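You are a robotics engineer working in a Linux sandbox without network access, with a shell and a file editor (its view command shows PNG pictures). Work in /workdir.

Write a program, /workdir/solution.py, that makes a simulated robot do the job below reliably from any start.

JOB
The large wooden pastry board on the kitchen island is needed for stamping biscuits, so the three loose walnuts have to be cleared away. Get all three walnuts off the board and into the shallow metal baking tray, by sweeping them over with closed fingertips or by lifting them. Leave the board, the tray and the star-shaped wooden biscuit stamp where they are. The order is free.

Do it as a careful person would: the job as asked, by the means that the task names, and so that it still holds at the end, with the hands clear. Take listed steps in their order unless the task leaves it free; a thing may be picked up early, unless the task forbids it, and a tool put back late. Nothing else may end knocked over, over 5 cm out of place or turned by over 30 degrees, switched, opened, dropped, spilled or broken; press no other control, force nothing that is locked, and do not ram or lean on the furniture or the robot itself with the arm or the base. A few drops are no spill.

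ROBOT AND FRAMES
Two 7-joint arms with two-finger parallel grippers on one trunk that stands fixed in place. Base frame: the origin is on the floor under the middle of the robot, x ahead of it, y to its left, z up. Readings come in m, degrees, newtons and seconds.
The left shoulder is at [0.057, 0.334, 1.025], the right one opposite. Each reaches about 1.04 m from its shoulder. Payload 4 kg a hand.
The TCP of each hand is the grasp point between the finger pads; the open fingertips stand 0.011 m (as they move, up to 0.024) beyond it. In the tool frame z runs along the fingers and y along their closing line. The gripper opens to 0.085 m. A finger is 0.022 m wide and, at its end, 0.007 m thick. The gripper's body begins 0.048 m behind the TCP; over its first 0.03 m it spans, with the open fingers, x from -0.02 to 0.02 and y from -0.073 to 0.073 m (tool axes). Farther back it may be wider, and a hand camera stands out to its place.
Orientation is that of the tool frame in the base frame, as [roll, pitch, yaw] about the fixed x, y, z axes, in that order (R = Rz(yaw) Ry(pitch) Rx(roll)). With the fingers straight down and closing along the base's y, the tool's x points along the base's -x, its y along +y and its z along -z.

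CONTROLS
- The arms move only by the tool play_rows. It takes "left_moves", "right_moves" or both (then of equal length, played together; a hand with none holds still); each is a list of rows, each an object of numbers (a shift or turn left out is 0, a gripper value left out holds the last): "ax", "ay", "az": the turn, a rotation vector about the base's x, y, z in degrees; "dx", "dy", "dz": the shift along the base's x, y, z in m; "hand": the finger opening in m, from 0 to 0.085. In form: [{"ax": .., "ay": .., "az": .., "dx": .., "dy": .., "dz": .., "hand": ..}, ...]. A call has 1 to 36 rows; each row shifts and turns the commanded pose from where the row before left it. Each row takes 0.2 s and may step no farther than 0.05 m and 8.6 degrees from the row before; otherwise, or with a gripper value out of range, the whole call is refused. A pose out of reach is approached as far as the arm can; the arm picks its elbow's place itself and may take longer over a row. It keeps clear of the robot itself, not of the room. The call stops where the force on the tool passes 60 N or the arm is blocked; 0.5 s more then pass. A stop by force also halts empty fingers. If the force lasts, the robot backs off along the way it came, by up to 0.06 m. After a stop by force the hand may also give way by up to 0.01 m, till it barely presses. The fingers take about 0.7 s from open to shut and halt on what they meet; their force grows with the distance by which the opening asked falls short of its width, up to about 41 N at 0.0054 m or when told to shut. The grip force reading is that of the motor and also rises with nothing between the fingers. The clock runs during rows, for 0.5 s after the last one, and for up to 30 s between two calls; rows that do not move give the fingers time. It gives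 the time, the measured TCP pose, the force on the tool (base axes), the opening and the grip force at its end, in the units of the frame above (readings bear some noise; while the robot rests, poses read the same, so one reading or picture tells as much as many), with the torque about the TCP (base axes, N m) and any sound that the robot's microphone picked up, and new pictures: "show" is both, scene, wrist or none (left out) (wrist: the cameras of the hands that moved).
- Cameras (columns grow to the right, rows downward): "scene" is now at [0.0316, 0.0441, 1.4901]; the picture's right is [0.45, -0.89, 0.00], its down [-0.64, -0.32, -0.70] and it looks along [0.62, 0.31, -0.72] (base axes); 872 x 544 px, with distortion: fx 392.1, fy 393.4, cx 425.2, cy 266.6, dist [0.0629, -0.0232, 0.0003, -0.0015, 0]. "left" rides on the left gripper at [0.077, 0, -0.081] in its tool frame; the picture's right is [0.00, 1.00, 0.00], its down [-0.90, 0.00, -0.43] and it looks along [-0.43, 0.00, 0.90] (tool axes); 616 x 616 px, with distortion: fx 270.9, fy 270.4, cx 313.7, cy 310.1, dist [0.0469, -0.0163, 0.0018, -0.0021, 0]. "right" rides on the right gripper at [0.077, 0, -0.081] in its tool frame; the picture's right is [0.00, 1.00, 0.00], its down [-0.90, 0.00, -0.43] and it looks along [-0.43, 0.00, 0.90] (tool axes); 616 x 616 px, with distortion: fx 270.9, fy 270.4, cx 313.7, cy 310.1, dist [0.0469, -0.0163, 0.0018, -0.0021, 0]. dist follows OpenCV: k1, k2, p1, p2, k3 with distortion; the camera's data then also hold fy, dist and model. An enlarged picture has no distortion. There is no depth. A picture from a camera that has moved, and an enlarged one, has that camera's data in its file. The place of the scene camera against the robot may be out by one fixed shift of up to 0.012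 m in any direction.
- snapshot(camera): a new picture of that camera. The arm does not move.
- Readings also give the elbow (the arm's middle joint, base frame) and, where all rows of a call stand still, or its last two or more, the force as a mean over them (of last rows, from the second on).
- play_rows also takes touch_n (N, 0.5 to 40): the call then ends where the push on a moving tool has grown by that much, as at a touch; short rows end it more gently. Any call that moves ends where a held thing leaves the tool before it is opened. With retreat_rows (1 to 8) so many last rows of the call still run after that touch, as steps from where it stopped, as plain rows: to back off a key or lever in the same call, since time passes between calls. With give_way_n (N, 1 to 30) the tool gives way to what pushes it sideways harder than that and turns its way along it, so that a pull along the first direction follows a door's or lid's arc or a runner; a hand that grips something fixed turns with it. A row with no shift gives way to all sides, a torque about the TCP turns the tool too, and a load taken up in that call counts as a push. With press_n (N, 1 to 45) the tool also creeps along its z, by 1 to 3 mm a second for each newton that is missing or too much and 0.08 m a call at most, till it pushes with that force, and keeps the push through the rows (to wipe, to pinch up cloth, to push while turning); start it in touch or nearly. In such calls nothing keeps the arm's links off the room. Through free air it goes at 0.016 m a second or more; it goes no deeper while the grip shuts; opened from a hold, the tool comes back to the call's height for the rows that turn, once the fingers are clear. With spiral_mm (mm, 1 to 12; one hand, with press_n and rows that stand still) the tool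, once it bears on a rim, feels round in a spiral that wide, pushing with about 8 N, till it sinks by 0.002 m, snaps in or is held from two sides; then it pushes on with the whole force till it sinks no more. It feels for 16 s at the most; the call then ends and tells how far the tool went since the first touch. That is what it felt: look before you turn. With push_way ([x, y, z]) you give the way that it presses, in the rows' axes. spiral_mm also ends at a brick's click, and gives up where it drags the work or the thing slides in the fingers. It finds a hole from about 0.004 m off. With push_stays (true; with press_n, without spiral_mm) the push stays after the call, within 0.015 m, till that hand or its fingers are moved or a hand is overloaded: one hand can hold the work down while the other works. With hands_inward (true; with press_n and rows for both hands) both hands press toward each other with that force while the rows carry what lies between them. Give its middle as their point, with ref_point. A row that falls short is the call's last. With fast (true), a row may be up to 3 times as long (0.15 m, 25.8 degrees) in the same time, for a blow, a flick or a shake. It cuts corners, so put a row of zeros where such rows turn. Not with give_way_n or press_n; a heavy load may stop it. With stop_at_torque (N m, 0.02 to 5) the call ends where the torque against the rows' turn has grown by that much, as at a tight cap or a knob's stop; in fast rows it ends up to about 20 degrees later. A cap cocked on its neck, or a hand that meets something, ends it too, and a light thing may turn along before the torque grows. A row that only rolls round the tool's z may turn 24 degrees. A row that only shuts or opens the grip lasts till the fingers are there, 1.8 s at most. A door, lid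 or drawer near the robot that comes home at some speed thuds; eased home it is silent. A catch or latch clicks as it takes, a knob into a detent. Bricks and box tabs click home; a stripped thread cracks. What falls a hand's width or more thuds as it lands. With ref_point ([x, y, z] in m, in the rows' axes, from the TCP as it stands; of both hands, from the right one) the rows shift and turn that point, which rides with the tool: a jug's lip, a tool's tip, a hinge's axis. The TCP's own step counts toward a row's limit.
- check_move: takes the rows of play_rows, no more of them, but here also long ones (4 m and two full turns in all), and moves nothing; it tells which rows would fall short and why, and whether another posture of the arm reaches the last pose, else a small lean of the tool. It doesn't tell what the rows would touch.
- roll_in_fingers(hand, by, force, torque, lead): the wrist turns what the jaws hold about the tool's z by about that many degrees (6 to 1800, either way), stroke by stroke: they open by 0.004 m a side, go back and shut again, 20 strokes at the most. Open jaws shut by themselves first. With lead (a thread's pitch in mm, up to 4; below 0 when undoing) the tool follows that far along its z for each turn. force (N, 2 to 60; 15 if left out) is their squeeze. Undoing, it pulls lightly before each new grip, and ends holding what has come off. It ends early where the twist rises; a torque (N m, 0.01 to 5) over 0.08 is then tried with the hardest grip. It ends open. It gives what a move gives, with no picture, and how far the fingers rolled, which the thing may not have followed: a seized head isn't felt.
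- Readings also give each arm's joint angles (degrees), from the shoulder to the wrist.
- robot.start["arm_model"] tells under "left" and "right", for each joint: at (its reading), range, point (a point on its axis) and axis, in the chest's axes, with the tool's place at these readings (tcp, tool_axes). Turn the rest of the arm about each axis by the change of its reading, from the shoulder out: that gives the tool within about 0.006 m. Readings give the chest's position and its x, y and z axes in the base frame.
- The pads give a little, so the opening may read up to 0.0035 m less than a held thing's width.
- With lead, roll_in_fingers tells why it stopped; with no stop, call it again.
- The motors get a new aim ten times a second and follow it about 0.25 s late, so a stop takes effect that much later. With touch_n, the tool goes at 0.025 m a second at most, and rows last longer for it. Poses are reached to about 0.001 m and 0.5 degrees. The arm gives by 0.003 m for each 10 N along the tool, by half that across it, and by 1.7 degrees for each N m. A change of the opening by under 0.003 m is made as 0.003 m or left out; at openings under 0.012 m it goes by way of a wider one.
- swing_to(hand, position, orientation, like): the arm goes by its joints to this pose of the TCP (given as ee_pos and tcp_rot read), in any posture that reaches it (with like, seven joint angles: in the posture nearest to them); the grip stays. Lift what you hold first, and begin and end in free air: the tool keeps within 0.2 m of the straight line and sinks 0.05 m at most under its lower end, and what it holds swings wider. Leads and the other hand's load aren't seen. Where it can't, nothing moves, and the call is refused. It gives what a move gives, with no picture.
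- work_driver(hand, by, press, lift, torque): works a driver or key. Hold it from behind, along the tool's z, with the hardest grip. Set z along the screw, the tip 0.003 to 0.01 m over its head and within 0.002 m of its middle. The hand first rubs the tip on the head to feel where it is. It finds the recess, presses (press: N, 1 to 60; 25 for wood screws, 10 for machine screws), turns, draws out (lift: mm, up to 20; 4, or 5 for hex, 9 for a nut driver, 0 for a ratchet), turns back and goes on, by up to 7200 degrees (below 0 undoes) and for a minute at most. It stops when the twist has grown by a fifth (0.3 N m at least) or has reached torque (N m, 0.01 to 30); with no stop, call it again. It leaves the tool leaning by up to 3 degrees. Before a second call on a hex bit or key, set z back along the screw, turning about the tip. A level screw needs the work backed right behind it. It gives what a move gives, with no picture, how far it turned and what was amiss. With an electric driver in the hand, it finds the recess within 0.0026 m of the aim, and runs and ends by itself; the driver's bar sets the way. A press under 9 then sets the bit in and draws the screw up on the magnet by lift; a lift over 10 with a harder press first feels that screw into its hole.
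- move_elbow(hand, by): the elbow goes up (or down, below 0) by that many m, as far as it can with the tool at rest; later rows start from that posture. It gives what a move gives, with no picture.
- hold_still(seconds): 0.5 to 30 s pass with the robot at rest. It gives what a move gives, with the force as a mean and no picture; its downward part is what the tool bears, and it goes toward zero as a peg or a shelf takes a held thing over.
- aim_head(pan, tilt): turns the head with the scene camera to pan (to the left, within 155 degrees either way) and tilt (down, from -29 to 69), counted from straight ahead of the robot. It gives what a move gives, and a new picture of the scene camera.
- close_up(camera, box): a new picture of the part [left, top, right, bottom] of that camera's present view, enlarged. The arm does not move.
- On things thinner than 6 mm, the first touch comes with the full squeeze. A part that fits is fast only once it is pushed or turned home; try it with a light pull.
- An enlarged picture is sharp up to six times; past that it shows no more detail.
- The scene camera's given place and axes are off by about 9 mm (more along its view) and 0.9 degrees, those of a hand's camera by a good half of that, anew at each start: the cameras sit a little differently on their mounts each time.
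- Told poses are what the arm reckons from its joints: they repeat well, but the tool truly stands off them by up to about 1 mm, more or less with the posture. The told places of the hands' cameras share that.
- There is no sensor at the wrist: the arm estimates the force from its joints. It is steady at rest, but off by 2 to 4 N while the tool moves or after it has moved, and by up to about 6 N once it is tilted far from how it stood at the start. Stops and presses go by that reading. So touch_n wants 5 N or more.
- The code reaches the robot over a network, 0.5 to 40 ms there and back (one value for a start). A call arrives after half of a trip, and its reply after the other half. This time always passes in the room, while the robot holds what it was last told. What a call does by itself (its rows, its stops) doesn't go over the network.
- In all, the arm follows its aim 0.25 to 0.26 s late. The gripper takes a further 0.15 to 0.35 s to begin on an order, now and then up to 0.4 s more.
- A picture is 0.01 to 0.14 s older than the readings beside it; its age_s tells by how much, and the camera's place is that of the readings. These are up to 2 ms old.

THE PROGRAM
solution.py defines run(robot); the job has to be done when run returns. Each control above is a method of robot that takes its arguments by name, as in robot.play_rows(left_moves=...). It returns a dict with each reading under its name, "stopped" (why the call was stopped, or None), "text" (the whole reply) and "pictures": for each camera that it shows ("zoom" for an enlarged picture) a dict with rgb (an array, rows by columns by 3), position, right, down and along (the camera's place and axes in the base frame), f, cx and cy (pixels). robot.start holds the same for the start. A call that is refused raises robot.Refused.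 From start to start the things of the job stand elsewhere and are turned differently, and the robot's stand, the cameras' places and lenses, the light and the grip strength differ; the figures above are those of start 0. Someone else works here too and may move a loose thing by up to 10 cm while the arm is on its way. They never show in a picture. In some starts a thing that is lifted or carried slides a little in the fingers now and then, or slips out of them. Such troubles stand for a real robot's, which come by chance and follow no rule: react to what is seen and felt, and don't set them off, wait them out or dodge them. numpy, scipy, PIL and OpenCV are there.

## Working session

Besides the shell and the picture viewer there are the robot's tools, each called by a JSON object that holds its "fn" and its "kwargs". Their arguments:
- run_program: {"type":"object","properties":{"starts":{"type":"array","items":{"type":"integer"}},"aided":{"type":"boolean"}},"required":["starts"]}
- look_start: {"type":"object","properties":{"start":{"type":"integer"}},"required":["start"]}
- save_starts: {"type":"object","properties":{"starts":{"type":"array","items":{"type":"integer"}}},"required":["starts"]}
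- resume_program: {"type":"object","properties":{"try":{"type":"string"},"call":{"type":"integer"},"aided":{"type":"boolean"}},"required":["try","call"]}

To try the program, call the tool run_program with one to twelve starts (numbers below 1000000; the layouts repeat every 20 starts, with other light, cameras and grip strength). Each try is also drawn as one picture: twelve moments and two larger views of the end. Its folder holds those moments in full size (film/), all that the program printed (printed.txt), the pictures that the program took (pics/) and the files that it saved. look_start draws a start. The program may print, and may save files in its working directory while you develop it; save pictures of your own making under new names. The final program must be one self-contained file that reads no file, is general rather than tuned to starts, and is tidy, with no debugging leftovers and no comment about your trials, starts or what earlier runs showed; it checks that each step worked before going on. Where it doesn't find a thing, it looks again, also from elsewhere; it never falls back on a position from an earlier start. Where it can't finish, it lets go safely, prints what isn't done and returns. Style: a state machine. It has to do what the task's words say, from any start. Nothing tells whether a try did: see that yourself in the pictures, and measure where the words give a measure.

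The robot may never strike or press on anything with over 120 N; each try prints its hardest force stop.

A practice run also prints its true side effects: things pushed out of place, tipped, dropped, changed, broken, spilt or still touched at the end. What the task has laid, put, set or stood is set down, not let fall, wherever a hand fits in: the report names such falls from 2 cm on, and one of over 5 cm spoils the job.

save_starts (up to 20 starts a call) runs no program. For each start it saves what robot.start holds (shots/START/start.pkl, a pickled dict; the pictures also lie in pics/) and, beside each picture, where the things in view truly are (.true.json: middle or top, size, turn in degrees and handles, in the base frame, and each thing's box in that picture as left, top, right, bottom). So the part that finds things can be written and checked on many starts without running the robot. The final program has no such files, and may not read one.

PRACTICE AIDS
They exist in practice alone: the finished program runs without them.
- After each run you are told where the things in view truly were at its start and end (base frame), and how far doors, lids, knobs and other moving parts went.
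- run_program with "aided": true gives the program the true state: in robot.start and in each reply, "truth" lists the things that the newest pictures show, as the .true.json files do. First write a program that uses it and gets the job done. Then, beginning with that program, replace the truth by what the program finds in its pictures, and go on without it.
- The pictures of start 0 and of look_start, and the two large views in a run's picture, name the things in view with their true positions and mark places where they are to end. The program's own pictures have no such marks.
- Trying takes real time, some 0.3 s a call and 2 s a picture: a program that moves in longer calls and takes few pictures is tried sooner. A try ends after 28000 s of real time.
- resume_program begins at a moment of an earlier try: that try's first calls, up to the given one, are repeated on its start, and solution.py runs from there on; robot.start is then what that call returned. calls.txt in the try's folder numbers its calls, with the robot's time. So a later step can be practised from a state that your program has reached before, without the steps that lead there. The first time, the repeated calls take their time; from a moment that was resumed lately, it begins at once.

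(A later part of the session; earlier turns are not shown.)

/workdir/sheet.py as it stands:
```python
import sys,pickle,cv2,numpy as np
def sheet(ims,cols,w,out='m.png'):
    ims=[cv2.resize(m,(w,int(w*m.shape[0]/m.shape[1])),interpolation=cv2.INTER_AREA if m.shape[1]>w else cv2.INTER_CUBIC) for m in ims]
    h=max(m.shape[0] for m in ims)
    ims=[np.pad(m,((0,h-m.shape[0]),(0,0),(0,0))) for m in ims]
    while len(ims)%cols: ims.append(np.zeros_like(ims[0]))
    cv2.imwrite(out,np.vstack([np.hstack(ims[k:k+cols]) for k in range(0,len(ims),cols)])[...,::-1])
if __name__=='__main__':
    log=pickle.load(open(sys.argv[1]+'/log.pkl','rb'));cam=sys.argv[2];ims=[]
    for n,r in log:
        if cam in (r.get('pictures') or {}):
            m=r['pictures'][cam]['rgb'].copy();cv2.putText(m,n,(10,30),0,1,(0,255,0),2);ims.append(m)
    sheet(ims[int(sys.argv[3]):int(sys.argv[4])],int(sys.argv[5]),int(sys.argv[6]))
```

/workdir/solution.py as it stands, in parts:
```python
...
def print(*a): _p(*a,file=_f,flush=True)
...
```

{"fn": "run_program", "kwargs": {"starts": [20,24,27,33,35,37,42,48,51,56], "aided": true}}

```text
start 20: the program ran to its end; ended at 132 s after 52 calls; force stops 0; side effects: none; picture: runs/004_start20/film.png
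truly, at the start (base frame, m): walnut middle [0.575, 0.034, 0.979], turned -90.0 degrees; baking tray middle [0.68, 0.259, 0.944], turned 0.0 degrees; walnut middle [0.705, 0.014, 0.978], turned -90.0 degrees; walnut middle [0.615, -0.076, 0.978], turned -90.0 degrees; pastry board middle [0.725, -0.136, 0.949], turned -90.0 degrees
truly, at the end (base frame, m): walnut middle [0.736, 0.244, 0.955], turned -67.0 degrees; baking tray middle [0.676, 0.244, 0.944], turned 0.0 degrees; walnut middle [0.681, 0.324, 0.954], turned -62.0 degrees; walnut middle [0.675, 0.185, 0.954], turned -66.0 degrees; pastry board middle [0.725, -0.136, 0.949], turned -90.0 degrees; star biscuit stamp middle [0.785, -0.189, 0.988], turned -90.0 degrees
truly, parts that move: island upper right drawer slides from 0 (shut) to 440 (open) mm: 0 at the start, 0 to 0 on the way, 0 at the end; island upper left drawer slides from 0 (shut) to 440 (open) mm: 0 at the start, 0 to 0 on the way, 0 at the end

start 24: the program ran to its end; ended at 139 s after 52 calls; force stops 0; side effects: none; picture: runs/004_start24/film.png
truly, at the start (base frame, m): walnut middle [0.575, 0.056, 0.979], turned -90.0 degrees; baking tray middle [0.669, 0.396, 0.944], turned 154.0 degrees; walnut middle [0.705, 0.036, 0.978], turned -90.0 degrees; walnut middle [0.615, -0.054, 0.978], turned -90.0 degrees; pastry board middle [0.725, -0.114, 0.949], turned -90.0 degrees
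truly, at the end (base frame, m): baking tray middle [0.666, 0.393, 0.944], turned 154.0 degrees; walnut middle [0.727, 0.393, 0.954], turned -59.0 degrees; walnut middle [0.665, 0.331, 0.954], turned -49.0 degrees; pastry board middle [0.725, -0.114, 0.949], turned -90.0 degrees; sugar pot middle [0.339, -0.62, 1.139], turned -85.0 degrees; star biscuit stamp middle [0.785, -0.167, 0.988], turned -90.0 degrees
truly, parts that move: island upper right drawer slides from 0 (shut) to 440 (open) mm: 0 at the start, 0 to 0 on the way, 0 at the end; island upper left drawer slides from 0 (shut) to 440 (open) mm: 0 at the start, 0 to 0 on the way, 0 at the end

start 27: the program ran to its end; ended at 173 s after 72 calls; force stops 0; side effects: baking sheet was pushed out of place; picture: runs/004_start27/film.png
truly, at the start (base frame, m): walnut middle [0.484, -0.065, 0.979], turned -90.0 degrees; baking tray middle [0.55, 0.228, 0.944], turned -1.0 degrees; walnut middle [0.614, -0.085, 0.978], turned -90.0 degrees; walnut middle [0.524, -0.175, 0.978], turned -90.0 degrees; pastry board middle [0.634, -0.235, 0.949], turned -90.0 degrees; star biscuit stamp middle [0.694, -0.288, 0.988], turned -90.0 degrees; biscuit barrel middle [0.531, -0.605, 1.172], turned -145.0 degrees; boiled sweet middle [0.669, -0.55, 1.122], turned 67.0 degrees; boiled sweet middle [0.677, -0.546, 1.109], turned 6.0 degrees; boiled sweet middle [0.7, -0.537, 1.116], turned 61.0 degrees
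truly, at the end (base frame, m): walnut middle [0.464, 0.056, 0.955], turned -81.0 degrees; baking tray middle [0.463, 0.117, 0.944], turned 1.0 degrees; walnut middle [0.463, 0.182, 0.954], turned -68.0 degrees; walnut middle [0.523, 0.118, 0.954], turned -66.0 degrees; sugar pot middle [0.289, -0.57, 1.139], turned -85.0 degrees; pastry board middle [0.637, -0.263, 0.949], turned -90.0 degrees; star biscuit stamp middle [0.698, -0.317, 0.988], turned -89.0 degrees; biscuit barrel lid middle [0.531, -0.605, 1.28], turned -43.0 degrees; biscuit barrel middle [0.531, -0.605, 1.172], turned -145.0 degrees
truly, parts that move: island upper right drawer slides from 0 (shut) to 440 (open) mm: 0 at the start, 0 to 0 on the way, 0 at the end; island upper left drawer slides from 0 (shut) to 440 (open) mm: 0 at the start, 0 to 0 on the way, 0 at the end

start 33: the program ran to its end; ended at 134 s after 52 calls; force stops 0; side effects: none; picture: runs/004_start33/film.png
truly, at the start (base frame, m): walnut middle [0.575, -0.016, 0.979], turned -90.0 degrees; baking tray middle [0.661, 0.308, 0.944], turned -81.0 degrees; walnut middle [0.705, -0.036, 0.978], turned -90.0 degrees; walnut middle [0.615, -0.126, 0.978], turned -90.0 degrees; pastry board middle [0.725, -0.186, 0.949], turned -90.0 degrees
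truly, at the end (base frame, m): walnut middle [0.662, 0.373, 0.955], turned -43.0 degrees; baking tray middle [0.659, 0.307, 0.944], turned -81.0 degrees; walnut middle [0.718, 0.306, 0.954], turned -53.0 degrees; walnut middle [0.659, 0.246, 0.954], turned -58.0 degrees; glass trivet middle [0.339, -0.57, 1.191], turned -80.0 degrees; sugar pot middle [0.339, -0.57, 1.139], turned -85.0 degrees; pastry board middle [0.725, -0.186, 0.949], turned -90.0 degrees; star biscuit stamp middle [0.785, -0.239, 0.988], turned -90.0 degrees
truly, parts that move: island upper right drawer slides from 0 (shut) to 440 (open) mm: 0 at the start, 0 to 0 on the way, 0 at the end; island upper left drawer slides from 0 (shut) to 440 (open) mm: 0 at the start, 0 to 0 on the way, 0 at the end

start 35: the program ran to its end; ended at 129 s after 52 calls; force stops 0; side effects: none; picture: runs/004_start35/film.png
truly, at the start (base frame, m): walnut middle [0.624, -0.115, 0.979], turned -90.0 degrees; baking tray middle [0.729, 0.11, 0.944], turned 0.0 degrees; walnut middle [0.754, -0.135, 0.978], turned -90.0 degrees; walnut middle [0.664, -0.225, 0.978], turned -90.0 degrees
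truly, at the end (base frame, m): walnut middle [0.792, 0.106, 0.955], turned -68.0 degrees; baking tray middle [0.731, 0.106, 0.944], turned 0.0 degrees; walnut middle [0.728, 0.176, 0.954], turned -62.0 degrees; walnut middle [0.731, 0.046, 0.954], turned -70.0 degrees; sugar pot middle [0.339, -0.62, 1.139], turned -85.0 degrees; pastry board middle [0.774, -0.285, 0.949], turned -90.0 degrees
truly, parts that move: island upper right drawer slides from 0 (shut) to 440 (open) mm: 0 at the start, 0 to 0 on the way, 0 at the end; island upper left drawer slides from 0 (shut) to 440 (open) mm: 0 at the start, 0 to 0 on the way, 0 at the end

start 37: the program ran to its end; ended at 128 s after 52 calls; force stops 0; side effects: none; picture: runs/004_start37/film.png
truly, at the start (base frame, m): walnut middle [0.647, -0.065, 0.979], turned -90.0 degrees; baking tray middle [0.706, 0.256, 0.944], turned -36.0 degrees; walnut middle [0.777, -0.085, 0.978], turned -90.0 degrees; walnut middle [0.687, -0.175, 0.978], turned -90.0 degrees
truly, at the end (base frame, m): walnut middle [0.705, 0.321, 0.955], turned -51.0 degrees; baking tray middle [0.71, 0.265, 0.944], turned -36.0 degrees; walnut middle [0.771, 0.265, 0.954], turned -65.0 degrees; walnut middle [0.709, 0.205, 0.954], turned -60.0 degrees; glass trivet middle [0.339, -0.57, 1.191], turned -80.0 degrees; sugar pot middle [0.339, -0.57, 1.139], turned -85.0 degrees; pastry board middle [0.797, -0.235, 0.949], turned -90.0 degrees
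truly, parts that move: island upper right drawer slides from 0 (shut) to 440 (open) mm: 0 at the start, 0 to 0 on the way, 0 at the end; island upper left drawer slides from 0 (shut) to 440 (open) mm: 0 at the start, 0 to 0 on the way, 0 at the end

start 42: the program ran to its end; ended at 130 s after 52 calls; force stops 0; side effects: none; picture: runs/004_start42/film.png
truly, at the start (base frame, m): walnut middle [0.625, 0.01, 0.979], turned -90.0 degrees; baking tray middle [0.73, 0.235, 0.944], turned 0.0 degrees; walnut middle [0.755, -0.01, 0.978], turned -90.0 degrees; walnut middle [0.665, -0.1, 0.978], turned -90.0 degrees
truly, at the end (base frame, m): walnut middle [0.786, 0.219, 0.955], turned -68.0 degrees; baking tray middle [0.725, 0.22, 0.944], turned 0.0 degrees; walnut middle [0.731, 0.299, 0.954], turned -63.0 degrees; walnut middle [0.726, 0.159, 0.954], turned -67.0 degrees; glass trivet middle [0.389, -0.57, 1.191], turned -80.0 degrees; sugar pot middle [0.389, -0.57, 1.139], turned -85.0 degrees; pastry board middle [0.775, -0.16, 0.949], turned -90.0 degrees; star biscuit stamp middle [0.835, -0.213, 0.988], turned -90.0 degrees
truly, parts that move: island upper right drawer slides from 0 (shut) to 440 (open) mm: 0 at the start, 0 to 0 on the way, 0 at the end; island upper left drawer slides from 0 (shut) to 440 (open) mm: 0 at the start, 0 to 0 on the way, 0 at the end

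start 48: the program ran to its end; ended at 180 s after 76 calls; force stops 0; side effects: baking sheet was pushed out of place; picture: runs/004_start48/film.png
truly, at the start (base frame, m): walnut middle [0.532, -0.065, 0.979], turned -90.0 degrees; baking tray middle [0.667, 0.265, 0.944], turned 162.0 degrees; walnut middle [0.662, -0.085, 0.978], turned -90.0 degrees; walnut middle [0.572, -0.175, 0.978], turned -90.0 degrees; pastry board middle [0.682, -0.235, 0.949], turned -90.0 degrees
truly, at the end (base frame, m): walnut middle [0.741, 0.048, 0.955], turned -72.0 degrees; baking tray middle [0.737, 0.118, 0.944], turned 179.0 degrees; walnut middle [0.733, 0.23, 0.954], turned 18.0 degrees; walnut middle [0.738, 0.183, 0.954], turned -63.0 degrees; sugar pot middle [0.339, -0.57, 1.139], turned -85.0 degrees; pastry board middle [0.682, -0.261, 0.949], turned -91.0 degrees; star biscuit stamp middle [0.742, -0.317, 0.988], turned -91.0 degrees
truly, parts that move: island upper right drawer slides from 0 (shut) to 440 (open) mm: 0 at the start, 0 to 0 on the way, 0 at the end; island upper left drawer slides from 0 (shut) to 440 (open) mm: 0 at the start, 0 to 0 on the way, 0 at the end

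start 51: the program ran to its end; ended at 212 s after 85 calls; force stops 0; side effects: baking sheet was pushed out of place; picture: runs/004_start51/film.png
truly, at the start (base frame, m): walnut middle [0.553, -0.015, 0.979], turned -90.0 degrees; baking tray middle [0.684, 0.299, 0.944], turned 177.0 degrees; walnut middle [0.683, -0.035, 0.978], turned -90.0 degrees; walnut middle [0.593, -0.125, 0.978], turned -90.0 degrees; pastry board middle [0.703, -0.185, 0.949], turned -90.0 degrees
truly, at the end (base frame, m): walnut middle [0.643, 0.23, 0.955], turned -60.0 degrees; baking tray middle [0.643, 0.166, 0.944], turned -180.0 degrees; walnut middle [0.716, 0.23, 0.954], turned -59.0 degrees; walnut middle [0.703, 0.165, 0.955], turned -62.0 degrees; glass trivet middle [0.389, -0.52, 1.191], turned -80.0 degrees; sugar pot middle [0.389, -0.52, 1.139], turned -85.0 degrees; pastry board middle [0.7, -0.215, 0.949], turned -90.0 degrees; star biscuit stamp middle [0.76, -0.27, 0.988], turned -90.0 degrees
truly, parts that move: island upper right drawer slides from 0 (shut) to 440 (open) mm: 0 at the start, 0 to 0 on the way, 0 at the end; island upper left drawer slides from 0 (shut) to 440 (open) mm: 0 at the start, 0 to 0 on the way, 0 at the end

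start 56: the program ran to its end; ended at 199 s after 79 calls; force stops 0; side effects: baking sheet was pushed out of place; pastry board was pushed out of place; picture: runs/004_start56/film.png
truly, at the start (base frame, m): walnut middle [0.525, -0.002, 0.979], turned -90.0 degrees; baking tray middle [0.648, 0.3, 0.944], turned 8.0 degrees; walnut middle [0.655, -0.022, 0.978], turned -90.0 degrees; walnut middle [0.565, -0.112, 0.978], turned -90.0 degrees; pastry board middle [0.675, -0.172, 0.949], turned -90.0 degrees; star biscuit stamp middle [0.735, -0.225, 0.988], turned -90.0 degrees
truly, at the end (base frame, m): walnut middle [0.533, 0.178, 0.955], turned -45.0 degrees; baking tray middle [0.533, 0.115, 0.944], turned 0.0 degrees; walnut middle [0.555, 0.035, 0.953], turned -125.0 degrees; walnut middle [0.592, 0.118, 0.955], turned -47.0 degrees; glass trivet middle [0.289, -0.57, 1.191], turned -80.0 degrees; sugar pot middle [0.289, -0.57, 1.139], turned -85.0 degrees; pastry board middle [0.68, -0.265, 0.949], turned -90.0 degrees; star biscuit stamp middle [0.739, -0.32, 0.988], turned -90.0 degrees; biscuit barrel lid middle [0.531, -0.605, 1.28], turned -43.0 degrees; biscuit barrel middle [0.531, -0.605, 1.172], turned -145.0 degrees
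truly, parts that move: island upper right drawer slides from 0 (shut) to 440 (open) mm: 0 at the start, 0 to 0 on the way, 0 at the end; island upper left drawer slides from 0 (shut) to 440 (open) mm: 0 at the start, 0 to 0 on the way, 0 at the end
```

```bash
cd /workdir/runs; for d in 004_start20 004_start56; do echo == $d; grep -v "err \[" $d/trace.txt | sed -n '7,36p' | cut -c1-125; done
```

```text
== 004_start20
survey2 18.5 [0.5005, -0.1003, 1.2104] F [0.5, 1.1, 0.0] w 0.0853 0.1 None []
hover 21.3 [0.6523, 0.0402, 1.1415] F [-0.2, 1.8, -0.1] w 0.0653 0.1 None []
pre 23.1 [0.6793, 0.0271, 1.0619] F [-1.1, -0.7, -0.3] w 0.0653 0.1 None []
down 26.6 [0.7011, 0.0157, 0.991] F [0.6, 0.6, 1.0] w 0.0653 0.0 None []
shut 28.0 [0.7009, 0.0154, 0.9918] F [0.1, 0.6, -1.0] w 0.0335 26.9 None []
      moved walnut0.034 [0.705, 0.013, 0.978] [0.706, 0.014, 0.992] -90.0 0
lift 29.5 [0.7014, 0.0158, 1.0059] F [-1.9, 1.3, -1.6] w 0.0335 26.5 None []
      moved walnut0.034 [0.706, 0.014, 0.992] [0.724, 0.446, 0.992] -54.0 0
carry 35.1 [0.7196, 0.4446, 1.006] F [-0.6, 3.2, -1.2] w 0.0335 26.9 None []
      moved walnut0.034 [0.724, 0.446, 0.992] [0.725, 0.446, 0.95] -54.0 0
set 39.2 [0.7202, 0.4449, 0.9635] F [-0.5, 0.3, 1.0] w 0.0335 26.6 stopped in row 18 (left hand): the force on the tool chang
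still 40.3 [0.7191, 0.4449, 0.9637] F [-0.9, 1.1, -0.4] w 0.0335 27.1 None []
open 41.4 [0.7192, 0.4449, 0.9637] F [-0.8, 1.1, -0.3] w 0.0549 0.1 None []
off 44.0 [0.6784, 0.4381, 1.0768] F [-1.3, 0.2, -1.5] w 0.0549 0.0 None []
mid0 47.1 [0.5205, 0.2792, 1.249] F [0.5, 1.7, -2.0] w 0.0848 0.1 None []
mid1 49.7 [0.5603, 0.0801, 1.2302] F [0.3, 3.6, -0.2] w 0.0848 0.1 None []
mid2 52.3 [0.4996, -0.0993, 1.2095] F [-0.2, 0.7, -1.4] w 0.0848 0.0 None []
hover 57.4 [0.6796, 0.4391, 1.1176] F [-0.6, -0.4, 0.1] w 0.0647 0.2 None []
pre 59.2 [0.7017, 0.4417, 1.0356] F [-0.8, 0.0, -1.0] w 0.0647 0.1 None []
down 62.7 [0.7203, 0.4449, 0.9632] F [-0.6, 1.1, 0.5] w 0.0647 0.1 None []
shut 64.8 [0.7204, 0.4451, 0.9634] F [0.1, 1.6, 0.7] w 0.0335 27.0 None []
      moved walnut0.034 [0.723, 0.446, 0.95] [0.724, 0.447, 0.964] -54.0 0
lift 66.3 [0.7208, 0.446, 0.9772] F [-0.4, 0.5, -1.5] w 0.0335 26.6 None []
      moved baking tray [0.68, 0.259, 0.944] [0.676, 0.244, 0.944] 0.0 0
      moved walnut0.034 [0.724, 0.447, 0.964] [0.68, 0.324, 0.966] -62.0 0
carry 68.9 [0.6775, 0.3236, 0.9786] F [0.2, 1.0, -0.6] w 0.0335 26.8 None []
      moved walnut0.034 [0.68, 0.324, 0.966] [0.681, 0.324, 0.954] -62.0 0
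set 70.9 [0.6781, 0.324, 0.9664] F [0.0, 0.8, 1.0] w 0.0333 26.5 stopped in row 7 (left hand): the force on the tool changed 
still 72.0 [0.6781, 0.3239, 0.9664] F [-0.1, 0.7, 0.6] w 0.0333 26.7 None []
open 73.1 [0.6781, 0.3239, 0.9664] F [-0.1, 0.7, 0.7] w 0.0556 0.2 None []
== 004_start56
survey2 18.4 [0.5003, -0.1001, 1.2096] F [0.5, 0.5, -0.8] w 0.0852 0.0 None []
hover 20.7 [0.6178, 0.0013, 1.1451] F [0.6, -1.3, -1.8] w 0.0652 0.0 None []
pre 22.5 [0.6358, -0.0107, 1.064] F [0.1, -0.1, -0.1] w 0.0652 0.1 None []
down 26.0 [0.6524, -0.0209, 0.991] F [0.3, -0.4, -1.2] w 0.0652 0.0 None []
shut 27.4 [0.6532, -0.0206, 0.9908] F [-0.4, 0.0, -1.0] w 0.0332 38.8 None []
      moved walnut0.034 [0.655, -0.022, 0.978] [0.654, -0.022, 0.993] -90.0 1
lift 28.9 [0.6523, -0.0213, 1.0065] F [0.5, -1.7, -2.4] w 0.0332 39.1 None []
      moved walnut0.034 [0.654, -0.022, 0.993] [0.755, 0.515, 0.993] -35.0 0
carry 35.6 [0.7532, 0.5141, 1.0062] F [-0.2, -1.3, -0.7] w 0.0308 38.7 None []
      moved walnut0.034 [0.755, 0.515, 0.993] [0.757, 0.514, 0.95] -34.0 0
set 40.0 [0.755, 0.5141, 0.9628] F [-0.1, -1.5, 0.1] w 0.0308 38.2 stopped in row 19 (left hand): the force on the tool chang
still 41.0 [0.755, 0.5141, 0.9628] F [-0.2, -1.6, -0.2] w 0.0308 39.0 None []
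open 42.1 [0.7551, 0.5141, 0.9627] F [0.4, -1.3, -0.9] w 0.0552 0.1 None []
off 44.6 [0.7245, 0.5066, 1.0793] F [-0.1, 1.0, -0.8] w 0.0552 0.0 None []
mid0 48.2 [0.5205, 0.2795, 1.2492] F [0.7, 0.4, -1.7] w 0.0852 0.1 None []
mid1 50.7 [0.5604, 0.0795, 1.2297] F [1.2, -0.5, -0.3] w 0.0848 0.1 None []
mid2 53.3 [0.4997, -0.0998, 1.211] F [-0.7, 0.5, -1.5] w 0.0852 0.0 None []
hover 58.8 [0.7153, 0.5039, 1.1179] F [0.1, -1.7, -2.1] w 0.0652 0.0 None []
pre 60.5 [0.7359, 0.5089, 1.0355] F [0.8, 0.3, -0.2] w 0.0652 0.0 None []
down 64.1 [0.7545, 0.5147, 0.9627] F [-0.1, 0.1, -1.4] w 0.0648 0.0 None []
shut 65.6 [0.7545, 0.5147, 0.9632] F [0.4, 0.0, -1.6] w 0.0304 39.0 None []
      moved walnut0.034 [0.756, 0.515, 0.95] [0.757, 0.514, 0.965] -33.0 0
lift 67.2 [0.7545, 0.5138, 0.9781] F [0.1, 0.5, -2.4] w 0.0304 38.7 None []
      moved baking tray [0.648, 0.3, 0.944] [0.586, 0.22, 0.944] 4.0 0
      moved walnut0.034 [0.757, 0.514, 0.965] [0.648, 0.367, 0.967] -44.0 0
carry 70.3 [0.6463, 0.3663, 0.9808] F [3.6, 3.9, 2.4] w 0.0304 38.8 None []
      moved walnut0.034 [0.648, 0.367, 0.967] [0.648, 0.364, 0.968] -44.0 0
set 71.6 [0.6457, 0.3643, 0.9811] F [0.2, -0.7, 0.1] w 0.0304 38.5 stopped in row 4 (left hand): the force on the tool change
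still 72.6 [0.6447, 0.3647, 0.981] F [0.3, -0.8, 0.6] w 0.0304 38.8 None []
      moved walnut0.034 [0.647, 0.365, 0.968] [0.658, 0.387, 0.949] 1.0 94
```

```bash
cd /workdir; for d in runs/004_*; do echo -n "$d: "; grep -v "err \[" $d/trace.txt | awk '/moved/{m=m $0 ";";next}{if(m!="" && $1!="lift" && $1!="carry" && $1!="set") print $1,m; m=""}' | sed 's/  */ /g' | cut -c1-110 | head -2 | tr '\n' '|'; echo; done
cat > data.py <<'E'
import pickle,glob,numpy as np
def runs(pat='runs/00[34]_*'):
    for d in sorted(glob.glob(pat)):
        try: log=pickle.load(open(d+'/log.pkl','rb'))
        except FileNotFoundError: continue
        yield d,log
def things(r,name): return [t for t in r.get('truth',[]) if t['name']==name]
E
python3 - <<'E'
from data import *
from sheet import sheet
import cv2
ims=[]
for d,log in list(runs())[:6]:
    for n,r in log:
        if n=='survey2' : ims.append(r['pictures']['left']['rgb'][345:505,110:250])
        if n=='hover' and len(ims)%2: ims.append(r['pictures']['left']['rgb'][345:505,110:250])
sheet(ims[:8],4,490)
E
```

```text
runs/004_start20: 
runs/004_start24: 
runs/004_start27: open moved walnut0.036 [0.55, 0.294, 0.968] [0.549, 0.307, 0.952] -49.0 38;|shut moved walnut0.036 [0.549, 0.307, 0.952] [0.551, 0.312, 0.954] -39.0 46; moved baking tray [0.469, 0.148, |
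runs/004_start33: open moved walnut0.036 [0.834, 0.44, 0.954] [0.834, 0.44, 0.951] -42.0 0;|
runs/004_start35: 
runs/004_start37: 
runs/004_start42: 
runs/004_start48: open moved walnut0.034 [0.668, 0.337, 0.968] [0.676, 0.352, 0.95] -43.0 43;|shut moved baking tray [0.662, 0.191, 0.944] [0.664, 0.197, 0.944] 163.0 0; moved walnut0.034 [0.676, 0.351, 0|
runs/004_start51: open moved walnut0.034 [0.684, 0.364, 0.967] [0.705, 0.385, 0.95] -50.0 98;|shut moved baking tray [0.656, 0.221, 0.944] [0.658, 0.23, 0.944] -180.0 0; moved walnut0.034 [0.704, 0.385, 0|
runs/004_start56: open moved walnut0.034 [0.647, 0.365, 0.968] [0.658, 0.387, 0.949] 1.0 94;|shut moved baking tray [0.586, 0.221, 0.944] [0.587, 0.231, 0.944] 5.0 0; moved walnut0.034 [0.658, 0.385, 0.9|
```

View /workdir/m.png

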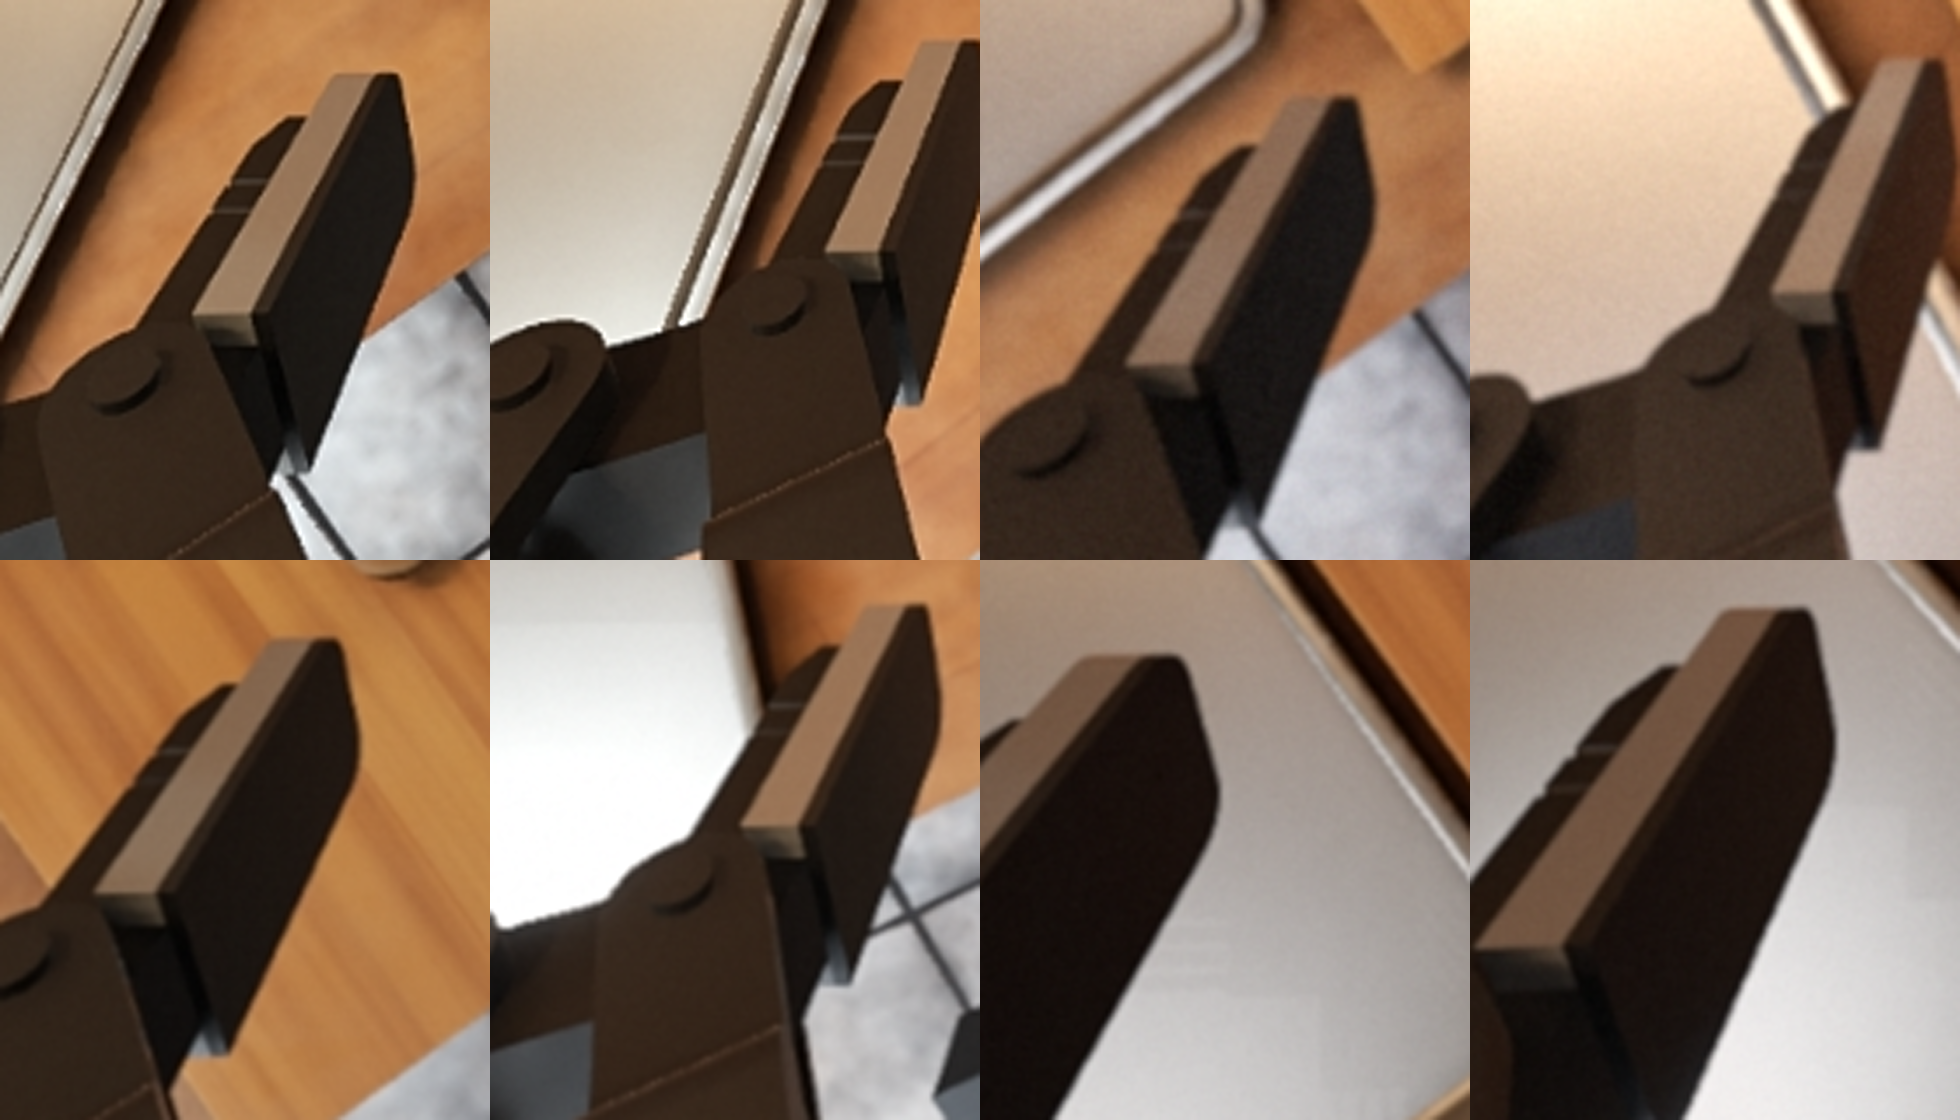

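```bash
cd /workdir; cat > vis.py <<'E'
import cv2
import numpy as np
from scipy import ndimage, optimize
from scipy.spatial.transform import Rotation

PAD_HALF_WIDTH=0.011
OPEN_TIP=0.011
def tool_axes(reply, hand):
    return Rotation.from_euler("xyz", reply[hand + "_tcp_rot"], degrees=True).as_matrix()

def sample(image, pixels):
    """Bilinear values of an image at an array of (column, row) places."""
    flat = np.nan_to_num(pixels, nan=-9.0).astype(np.float32).reshape(-1, pixels.shape[-2], 2)
    values = cv2.remap(image, flat, None, cv2.INTER_LINEAR, borderMode=cv2.BORDER_CONSTANT)
    return values.reshape(pixels.shape[:-1] + image.shape[2:])

class View:
    def __init__(self, picture, mount=np.zeros(6)):
        self.picture=picture
        self.rgb = picture["rgb"].astype(np.float32)
        told = np.column_stack([picture["right"], picture["down"], picture["along"]])
        self.position = picture["position"] + told @ mount[:3]
        self.axes = told @ Rotation.from_rotvec(mount[3:]).as_matrix()
        self.focal = np.array([picture["f"], picture.get("fy", picture["f"])])
        self.centre = np.array([picture["cx"], picture["cy"]])
        self.dist = np.asarray(picture.get("dist", np.zeros(5)), float)
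    def project(self, points):
        local = (points - self.position) @ self.axes
        depth = np.where(local[..., 2] > 0.01, local[..., 2], np.nan)
        x, y = local[..., 0] / depth, local[..., 1] / depth
        k1, k2, p1, p2, k3 = self.dist
        r2 = x * x + y * y
        radial = np.where(r2 < 3.0, 1 + r2 * (k1 + r2 * (k2 + r2 * k3)), np.nan)
        bent = np.stack([x * radial + 2 * p1 * x * y + p2 * (r2 + 2 * x * x),
                         y * radial + 2 * p2 * x * y + p1 * (r2 + 2 * y * y)], axis=-1)
        return bent * self.focal + self.centre
E
cat > cal.py <<'E'
from vis import *
from data import *
def outline(w,tip=0.011,hw=0.011,yo=0.):
    P=[];N=[]
    for s in(-1,1):
        y=s*(w/2+yo)
        for x in np.linspace(-.006,.006,8): P.append([x,y,tip]);N.append([0,0,1])
        for z in np.linspace(tip-.006,tip-.030,12): P.append([-hw,y,z]);N.append([-1,0,0])
    return np.array(P),np.array(N,float)
def fit_fingers(replies,hand='left',prior=.3,**k):
    r=replies[0];pic=r['pictures'][hand]
    g=np.max([q['pictures'][hand]['rgb'].max(2) for q in replies],0).astype(np.float32)
    g=cv2.GaussianBlur(g,(0,0),.8)
    T=tool_axes(r,hand);w=np.mean([q[hand+'_gripper_width'] for q in replies])
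    P,N=outline(w,**k);P=r[hand+'_ee_pos']+P@T.T;N=N@T.T
    v=View(pic)
    lg=np.log(cv2.GaussianBlur(g,(0,0),1.5)+30)
    side=np.arange(-.008,.0081,.0008)
    S=np.stack(np.meshgrid(side,side,np.arange(-.03,.035,.001),indexing='ij'),-1).reshape(-1,3)
    Q=P-(S@v.axes.T)[:,None]
    sc=(sample(lg,v.project(Q+.002*N))-sample(lg,v.project(Q-.002*N))).mean(1)
    m=np.r_[S[sc.argmax()],0,0,0]
    off=np.arange(-4,4.01,.25)
    for it in range(2):
        v=View(pic,m);p=v.project(P)
        t=v.project(P+.001*np.cross(N,T[:,1]))-p;n=t[:,::-1]*[1,-1];n/=np.linalg.norm(n,axis=1)[:,None]
        n*=np.sign(((v.project(P+.001*N)-p)*n).sum(1))[:,None]
        prof=sample(g,p[:,None]+off[:,None]*n[:,None])
        d=np.maximum(np.diff(prof,axis=1),0)**3
        e=p+n*((d*(off[1:]+off[:-1])/2).sum(1)/(d.sum(1)+1e-9))[:,None]
        f=lambda m:np.r_[((View(pic,m).project(P)-e)*n).sum(1),m[3:]/np.radians(prior)*.5]
        s=optimize.least_squares(f,m,loss='soft_l1',f_scale=.3,x_scale=.001);m=s.x
    return m,np.median(np.abs(s.fun)),sc.max()
def photometric(log,m0):
    B=[t for n,r in log for t in things(r,'pastry board')][0]['centre']
    X,Y=np.meshgrid(np.arange(B[0]-.23,B[0]+.23,.002),np.arange(B[1]-.26,B[1]+.26,.002),indexing='ij')
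    G=np.stack([X,Y,0*X+.963],-1)
    W=[t['centre'] for t in things(log[4][1],'walnut')]+[[B[0]+.06,B[1]-.053,0]]
    ok=np.ones(X.shape,bool)
    for c in W: ok&=np.hypot(X-c[0],Y-c[1])>.045
    pics=[r['pictures']['left'] for n,r in log[:24] if n in('survey1','survey2','hover','pre','down','lift')][:8]
    gs=[np.log(p['rgb'].astype(np.float32).mean(2)+10) for p in pics]
    ms=[]
    for p in pics:
        uv=View(p,m0).project(G);ms.append(ok&(uv[...,0]>25)&(uv[...,0]<590)&(uv[...,1]>25)&(uv[...,1]<330))
    def f(m):
        I=[]
        for p,g in zip(pics,gs):
            a=sample(g,View(p,m).project(G));I.append(cv2.GaussianBlur(a,(0,0),1.2)-cv2.GaussianBlur(a,(0,0),3))
        return np.concatenate([(I[a]-I[b])[ms[a]&ms[b]][::5] for a in range(len(I)) for b in range(a)])
    def jac(m): return np.stack([(f(m+e*h)-f(m-e*h))/(2*h) for e,h in zip(np.eye(6),[.0005]*3+[.002]*3)],1)
    s=optimize.least_squares(f,m0,jac,loss='soft_l1',f_scale=.005,x_scale=.001,max_nfev=12)
    return s.x
if __name__=='__main__':
    np.set_printoptions(precision=2,suppress=True,linewidth=150);out={}
    u=np.r_[[1e3]*3,[57.3]*3]
    for d,log in runs():
        m,res,sc=fit_fingers([r for n,r in log if n.startswith('survey')])
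        t=photometric(log,m);out[d]=t
        print(d[-7:],m*u,round(res,2),round(sc,2),t*u,(m-t)*u)
    pickle.dump(out,open('truecal.pkl','wb'))
E
time python3 cal.py
```

```text
_start1 [-7.65  1.71  6.6   0.07  0.12  0.12] 0.15 0.49 [-9.82  1.87 -6.89 -0.43  0.25 -0.29] [ 2.17 -0.16 13.49  0.5  -0.13  0.41]
start14 [-8.26  1.2  12.6  -0.36  0.02 -0.16] 0.27 0.51 [-11.05   4.11  -0.55  -0.87   0.13   0.86] [ 2.79 -2.91 13.15  0.5  -0.11 -1.02]
start19 [-5.54  6.86 22.12 -0.05 -0.39 -0.54] 0.29 0.61 [-5.15  4.78 11.86 -0.11 -1.27  0.36] [-0.38  2.08 10.26  0.06  0.88 -0.9 ]
_start9 [ 3.24  0.88 24.82 -0.64 -0.02  0.3 ] 0.12 0.89 [-2.72  2.79 20.66  0.27  0.46 -0.48] [ 5.95 -1.91  4.16 -0.91 -0.49  0.77]
start20 [-5.84  3.59 -4.81  0.03  0.27  0.25] 0.08 0.5 [-9.51  4.07 -9.47 -0.02 -0.01  1.01] [ 3.67 -0.48  4.66  0.05  0.28 -0.75]
start24 [-5.07  8.42 15.33 -0.   -0.01  0.66] 0.13 0.57 [-3.46  6.11  7.54 -0.38 -0.81  1.37] [-1.61  2.31  7.8   0.38  0.81 -0.72]
start27 [-0.37  4.19  7.89  2.02  0.86 -0.1 ] 0.12 0.77 [ 6.86 -6.27  4.62  0.45 -0.39 -1.05] [-7.23 10.45  3.27  1.58  1.24  0.95]
start33 [-3.05  3.59  1.23  1.26  0.33  0.04] 0.14 0.59 [-2.42 -3.66 -0.86  0.45  0.04 -0.05] [-0.64  7.25  2.1   0.81  0.29  0.09]
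start35 [-5.49  0.87 15.4   0.   -0.19 -0.07] 0.31 0.57 [-6.26  3.51  1.52  0.05 -0.31  0.09] [ 0.76 -2.64 13.88 -0.05  0.12 -0.16]
start37 [-8.47  5.4  17.16 -0.08  0.09  0.2 ] 0.18 0.54 [-12.6    3.16   6.69  -0.68   0.39  -0.  ] [ 4.13  2.24 10.48  0.6  -0.3   0.2 ]
start42 [-8.54  0.34 12.05 -0.85 -0.19 -0.61] 0.22 0.55 [-11.72   8.15  -3.9   -0.76  -0.33   0.96] [ 3.18 -7.81 15.95 -0.09  0.13 -1.57]
start48 [-7.4  -1.16 18.59 -0.15  0.39  0.04] 0.15 0.7 [-8.74  5.6   0.12 -0.4   0.51 -0.31] [ 1.34 -6.76 18.47  0.25 -0.13  0.35]
start51 [-3.24  5.67 -5.29 -0.03  0.13 -0.21] 0.1 0.65 [-4.66  4.06 -7.67 -0.3   0.22  0.04] [ 1.42  1.61  2.38  0.27 -0.09 -0.24]
start56 [-0.52  1.74 -1.63 -0.    0.07 -0.13] 0.08 0.62 [-2.3  -3.04 -5.39 -0.33  0.08  0.12] [ 1.78  4.78  3.76  0.33 -0.01 -0.26]
real	1m4.265s
user	1m11.931s
sys	0m2.195s
```

```bash
cd /workdir; cat > t1.py <<'E'
from cal import *
from sheet import sheet
ims=[]
for d,log in list(runs())[:9]:
    R=[r for n,r in log if n.startswith('survey')];r=R[0]
    m,res,sc=fit_fingers(R)
    g=np.max([q['pictures']['left']['rgb'] for q in R],0)
    P,N=outline(.085);P=r['left_ee_pos']+P@tool_axes(r,'left').T
    for mm,col in((m,(0,255,0)),(0*m,(0,0,255))):
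        for u,v in View(r['pictures']['left'],mm).project(P): cv2.circle(g,(int(round(u)),int(round(v))),1,col,-1)
    ims.append(g[330:560,80:560])
sheet(ims,3,600)
E
python3 t1.py
```

```text
(no output)
```

View /workdir/m.png

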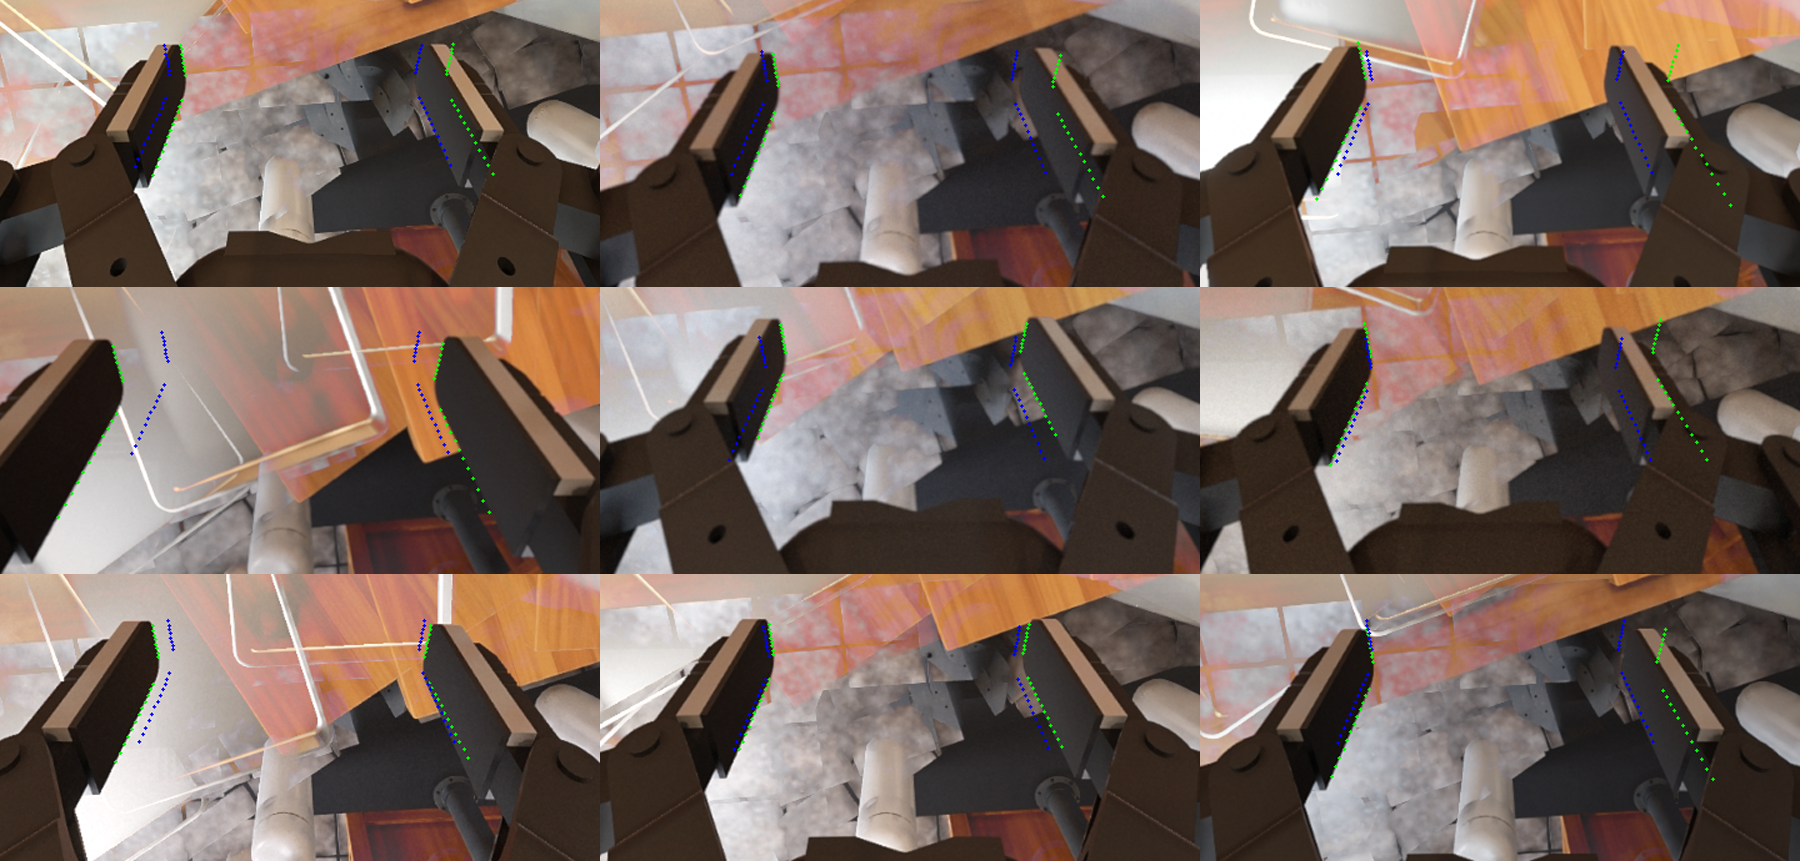

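```bash
cd /workdir; python3 - <<'E'
s=open('cal.py').read()
s=s.replace("fit_fingers([r for n,r in log if n.startswith('survey')])","fit_fingers([r for n,r in log if n.startswith(('start','survey'))])")
s=s.replace("np.linspace(-.006,.006,8)","np.linspace(-.005,.005,8)")
open('cal.py','w').write(s)
E
time python3 cal.py; sed -i "s/n.startswith('survey')/n.startswith(('start','survey'))/; s/sheet(ims,3,600)/sheet(ims[:4],2,800)/" t1.py; python3 t1.py
```

```text
_start1 [-3.3  -0.6  -7.16 -0.05 -0.05  0.06] 0.08 0.67 [-4.98 -3.26 -9.53 -0.12  0.13 -0.16] [ 1.68  2.66  2.37  0.07 -0.17  0.22]
start14 [-1.69 -3.97 -2.39 -0.12  0.13  0.51] 0.08 0.67 [-0.74 -3.12 -2.03 -0.05 -0.14  0.86] [-0.95 -0.85 -0.36 -0.07  0.27 -0.35]
start19 [ 2.76 -2.75 -4.1  -0.07 -0.19 -0.07] 0.07 0.77 [ 0.12 -6.91 -6.13  0.18 -0.03 -0.22] [ 2.64  4.16  2.03 -0.25 -0.16  0.15]
_start9 [ 3.74  4.47 25.6  -0.07  0.32  0.23] 0.05 1.02 [ 0.13  5.14 20.76  0.3   0.31 -0.23] [ 3.61 -0.67  4.85 -0.37  0.01  0.45]
start20 [-2.94  2.54 -5.08  0.01  0.28  0.26] 0.06 0.67 [-2.02  1.21 -9.88 -0.14 -0.06  1.23] [-0.92  1.32  4.79  0.16  0.34 -0.97]
start24 [ 2.24 -1.52 -9.68  0.02  0.11  0.05] 0.06 0.74 [  1.31  -2.13 -12.05   0.36   0.28  -0.01] [ 0.94  0.61  2.37 -0.34 -0.17  0.06]
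start27 [-0.72  0.52  8.85  0.   -0.2  -0.66] 0.06 0.84 [ 0.17 -0.26  6.4   0.45 -0.45 -1.23] [-0.89  0.78  2.46 -0.45  0.26  0.57]
start33 [-1.64 -1.11  1.48  0.04 -0.1  -0.03] 0.06 0.77 [-2.78 -3.74 -0.47  0.42  0.05 -0.1 ] [ 1.14  2.63  1.94 -0.38 -0.15  0.07]
start35 [-2.8  -2.39  1.78  0.17 -0.04 -0.01] 0.08 0.67 [-0.79 -1.04 -0.41  0.4  -0.46  0.14] [-2.01 -1.35  2.2  -0.23  0.42 -0.15]
start37 [-0.56 -0.44 -9.06 -0.16  0.08  0.36] 0.09 0.74 [ -3.12  -3.62 -12.24  -0.26   0.08   0.4 ] [ 2.56  3.19  3.18  0.1  -0.   -0.05]
start42 [-5.14  0.36 -2.14  0.01 -0.07  0.33] 0.08 0.7 [-8.51  0.31 -4.46 -0.16 -0.35  0.82] [ 3.36  0.05  2.33  0.17  0.28 -0.49]
start48 [ 3.56 -8.67 -4.79 -0.09  0.31  0.08] 0.07 0.77 [  1.37 -10.67  -7.34  -0.21   0.45   0.23] [ 2.19  2.    2.55  0.12 -0.14 -0.15]
start51 [-0.51  4.62 -5.45 -0.09  0.03 -0.1 ] 0.05 0.8 [-2.18  3.21 -7.82 -0.35  0.19  0.12] [ 1.67  1.4   2.37  0.27 -0.16 -0.22]
start56 [ 0.44  4.55 -0.72 -0.17 -0.09 -0.19] 0.09 0.73 [-1.01 -0.34 -4.2  -0.38 -0.    0.21] [ 1.45  4.89  3.49  0.21 -0.08 -0.4 ]
real	0m57.794s
user	1m10.334s
sys	0m1.842s
```

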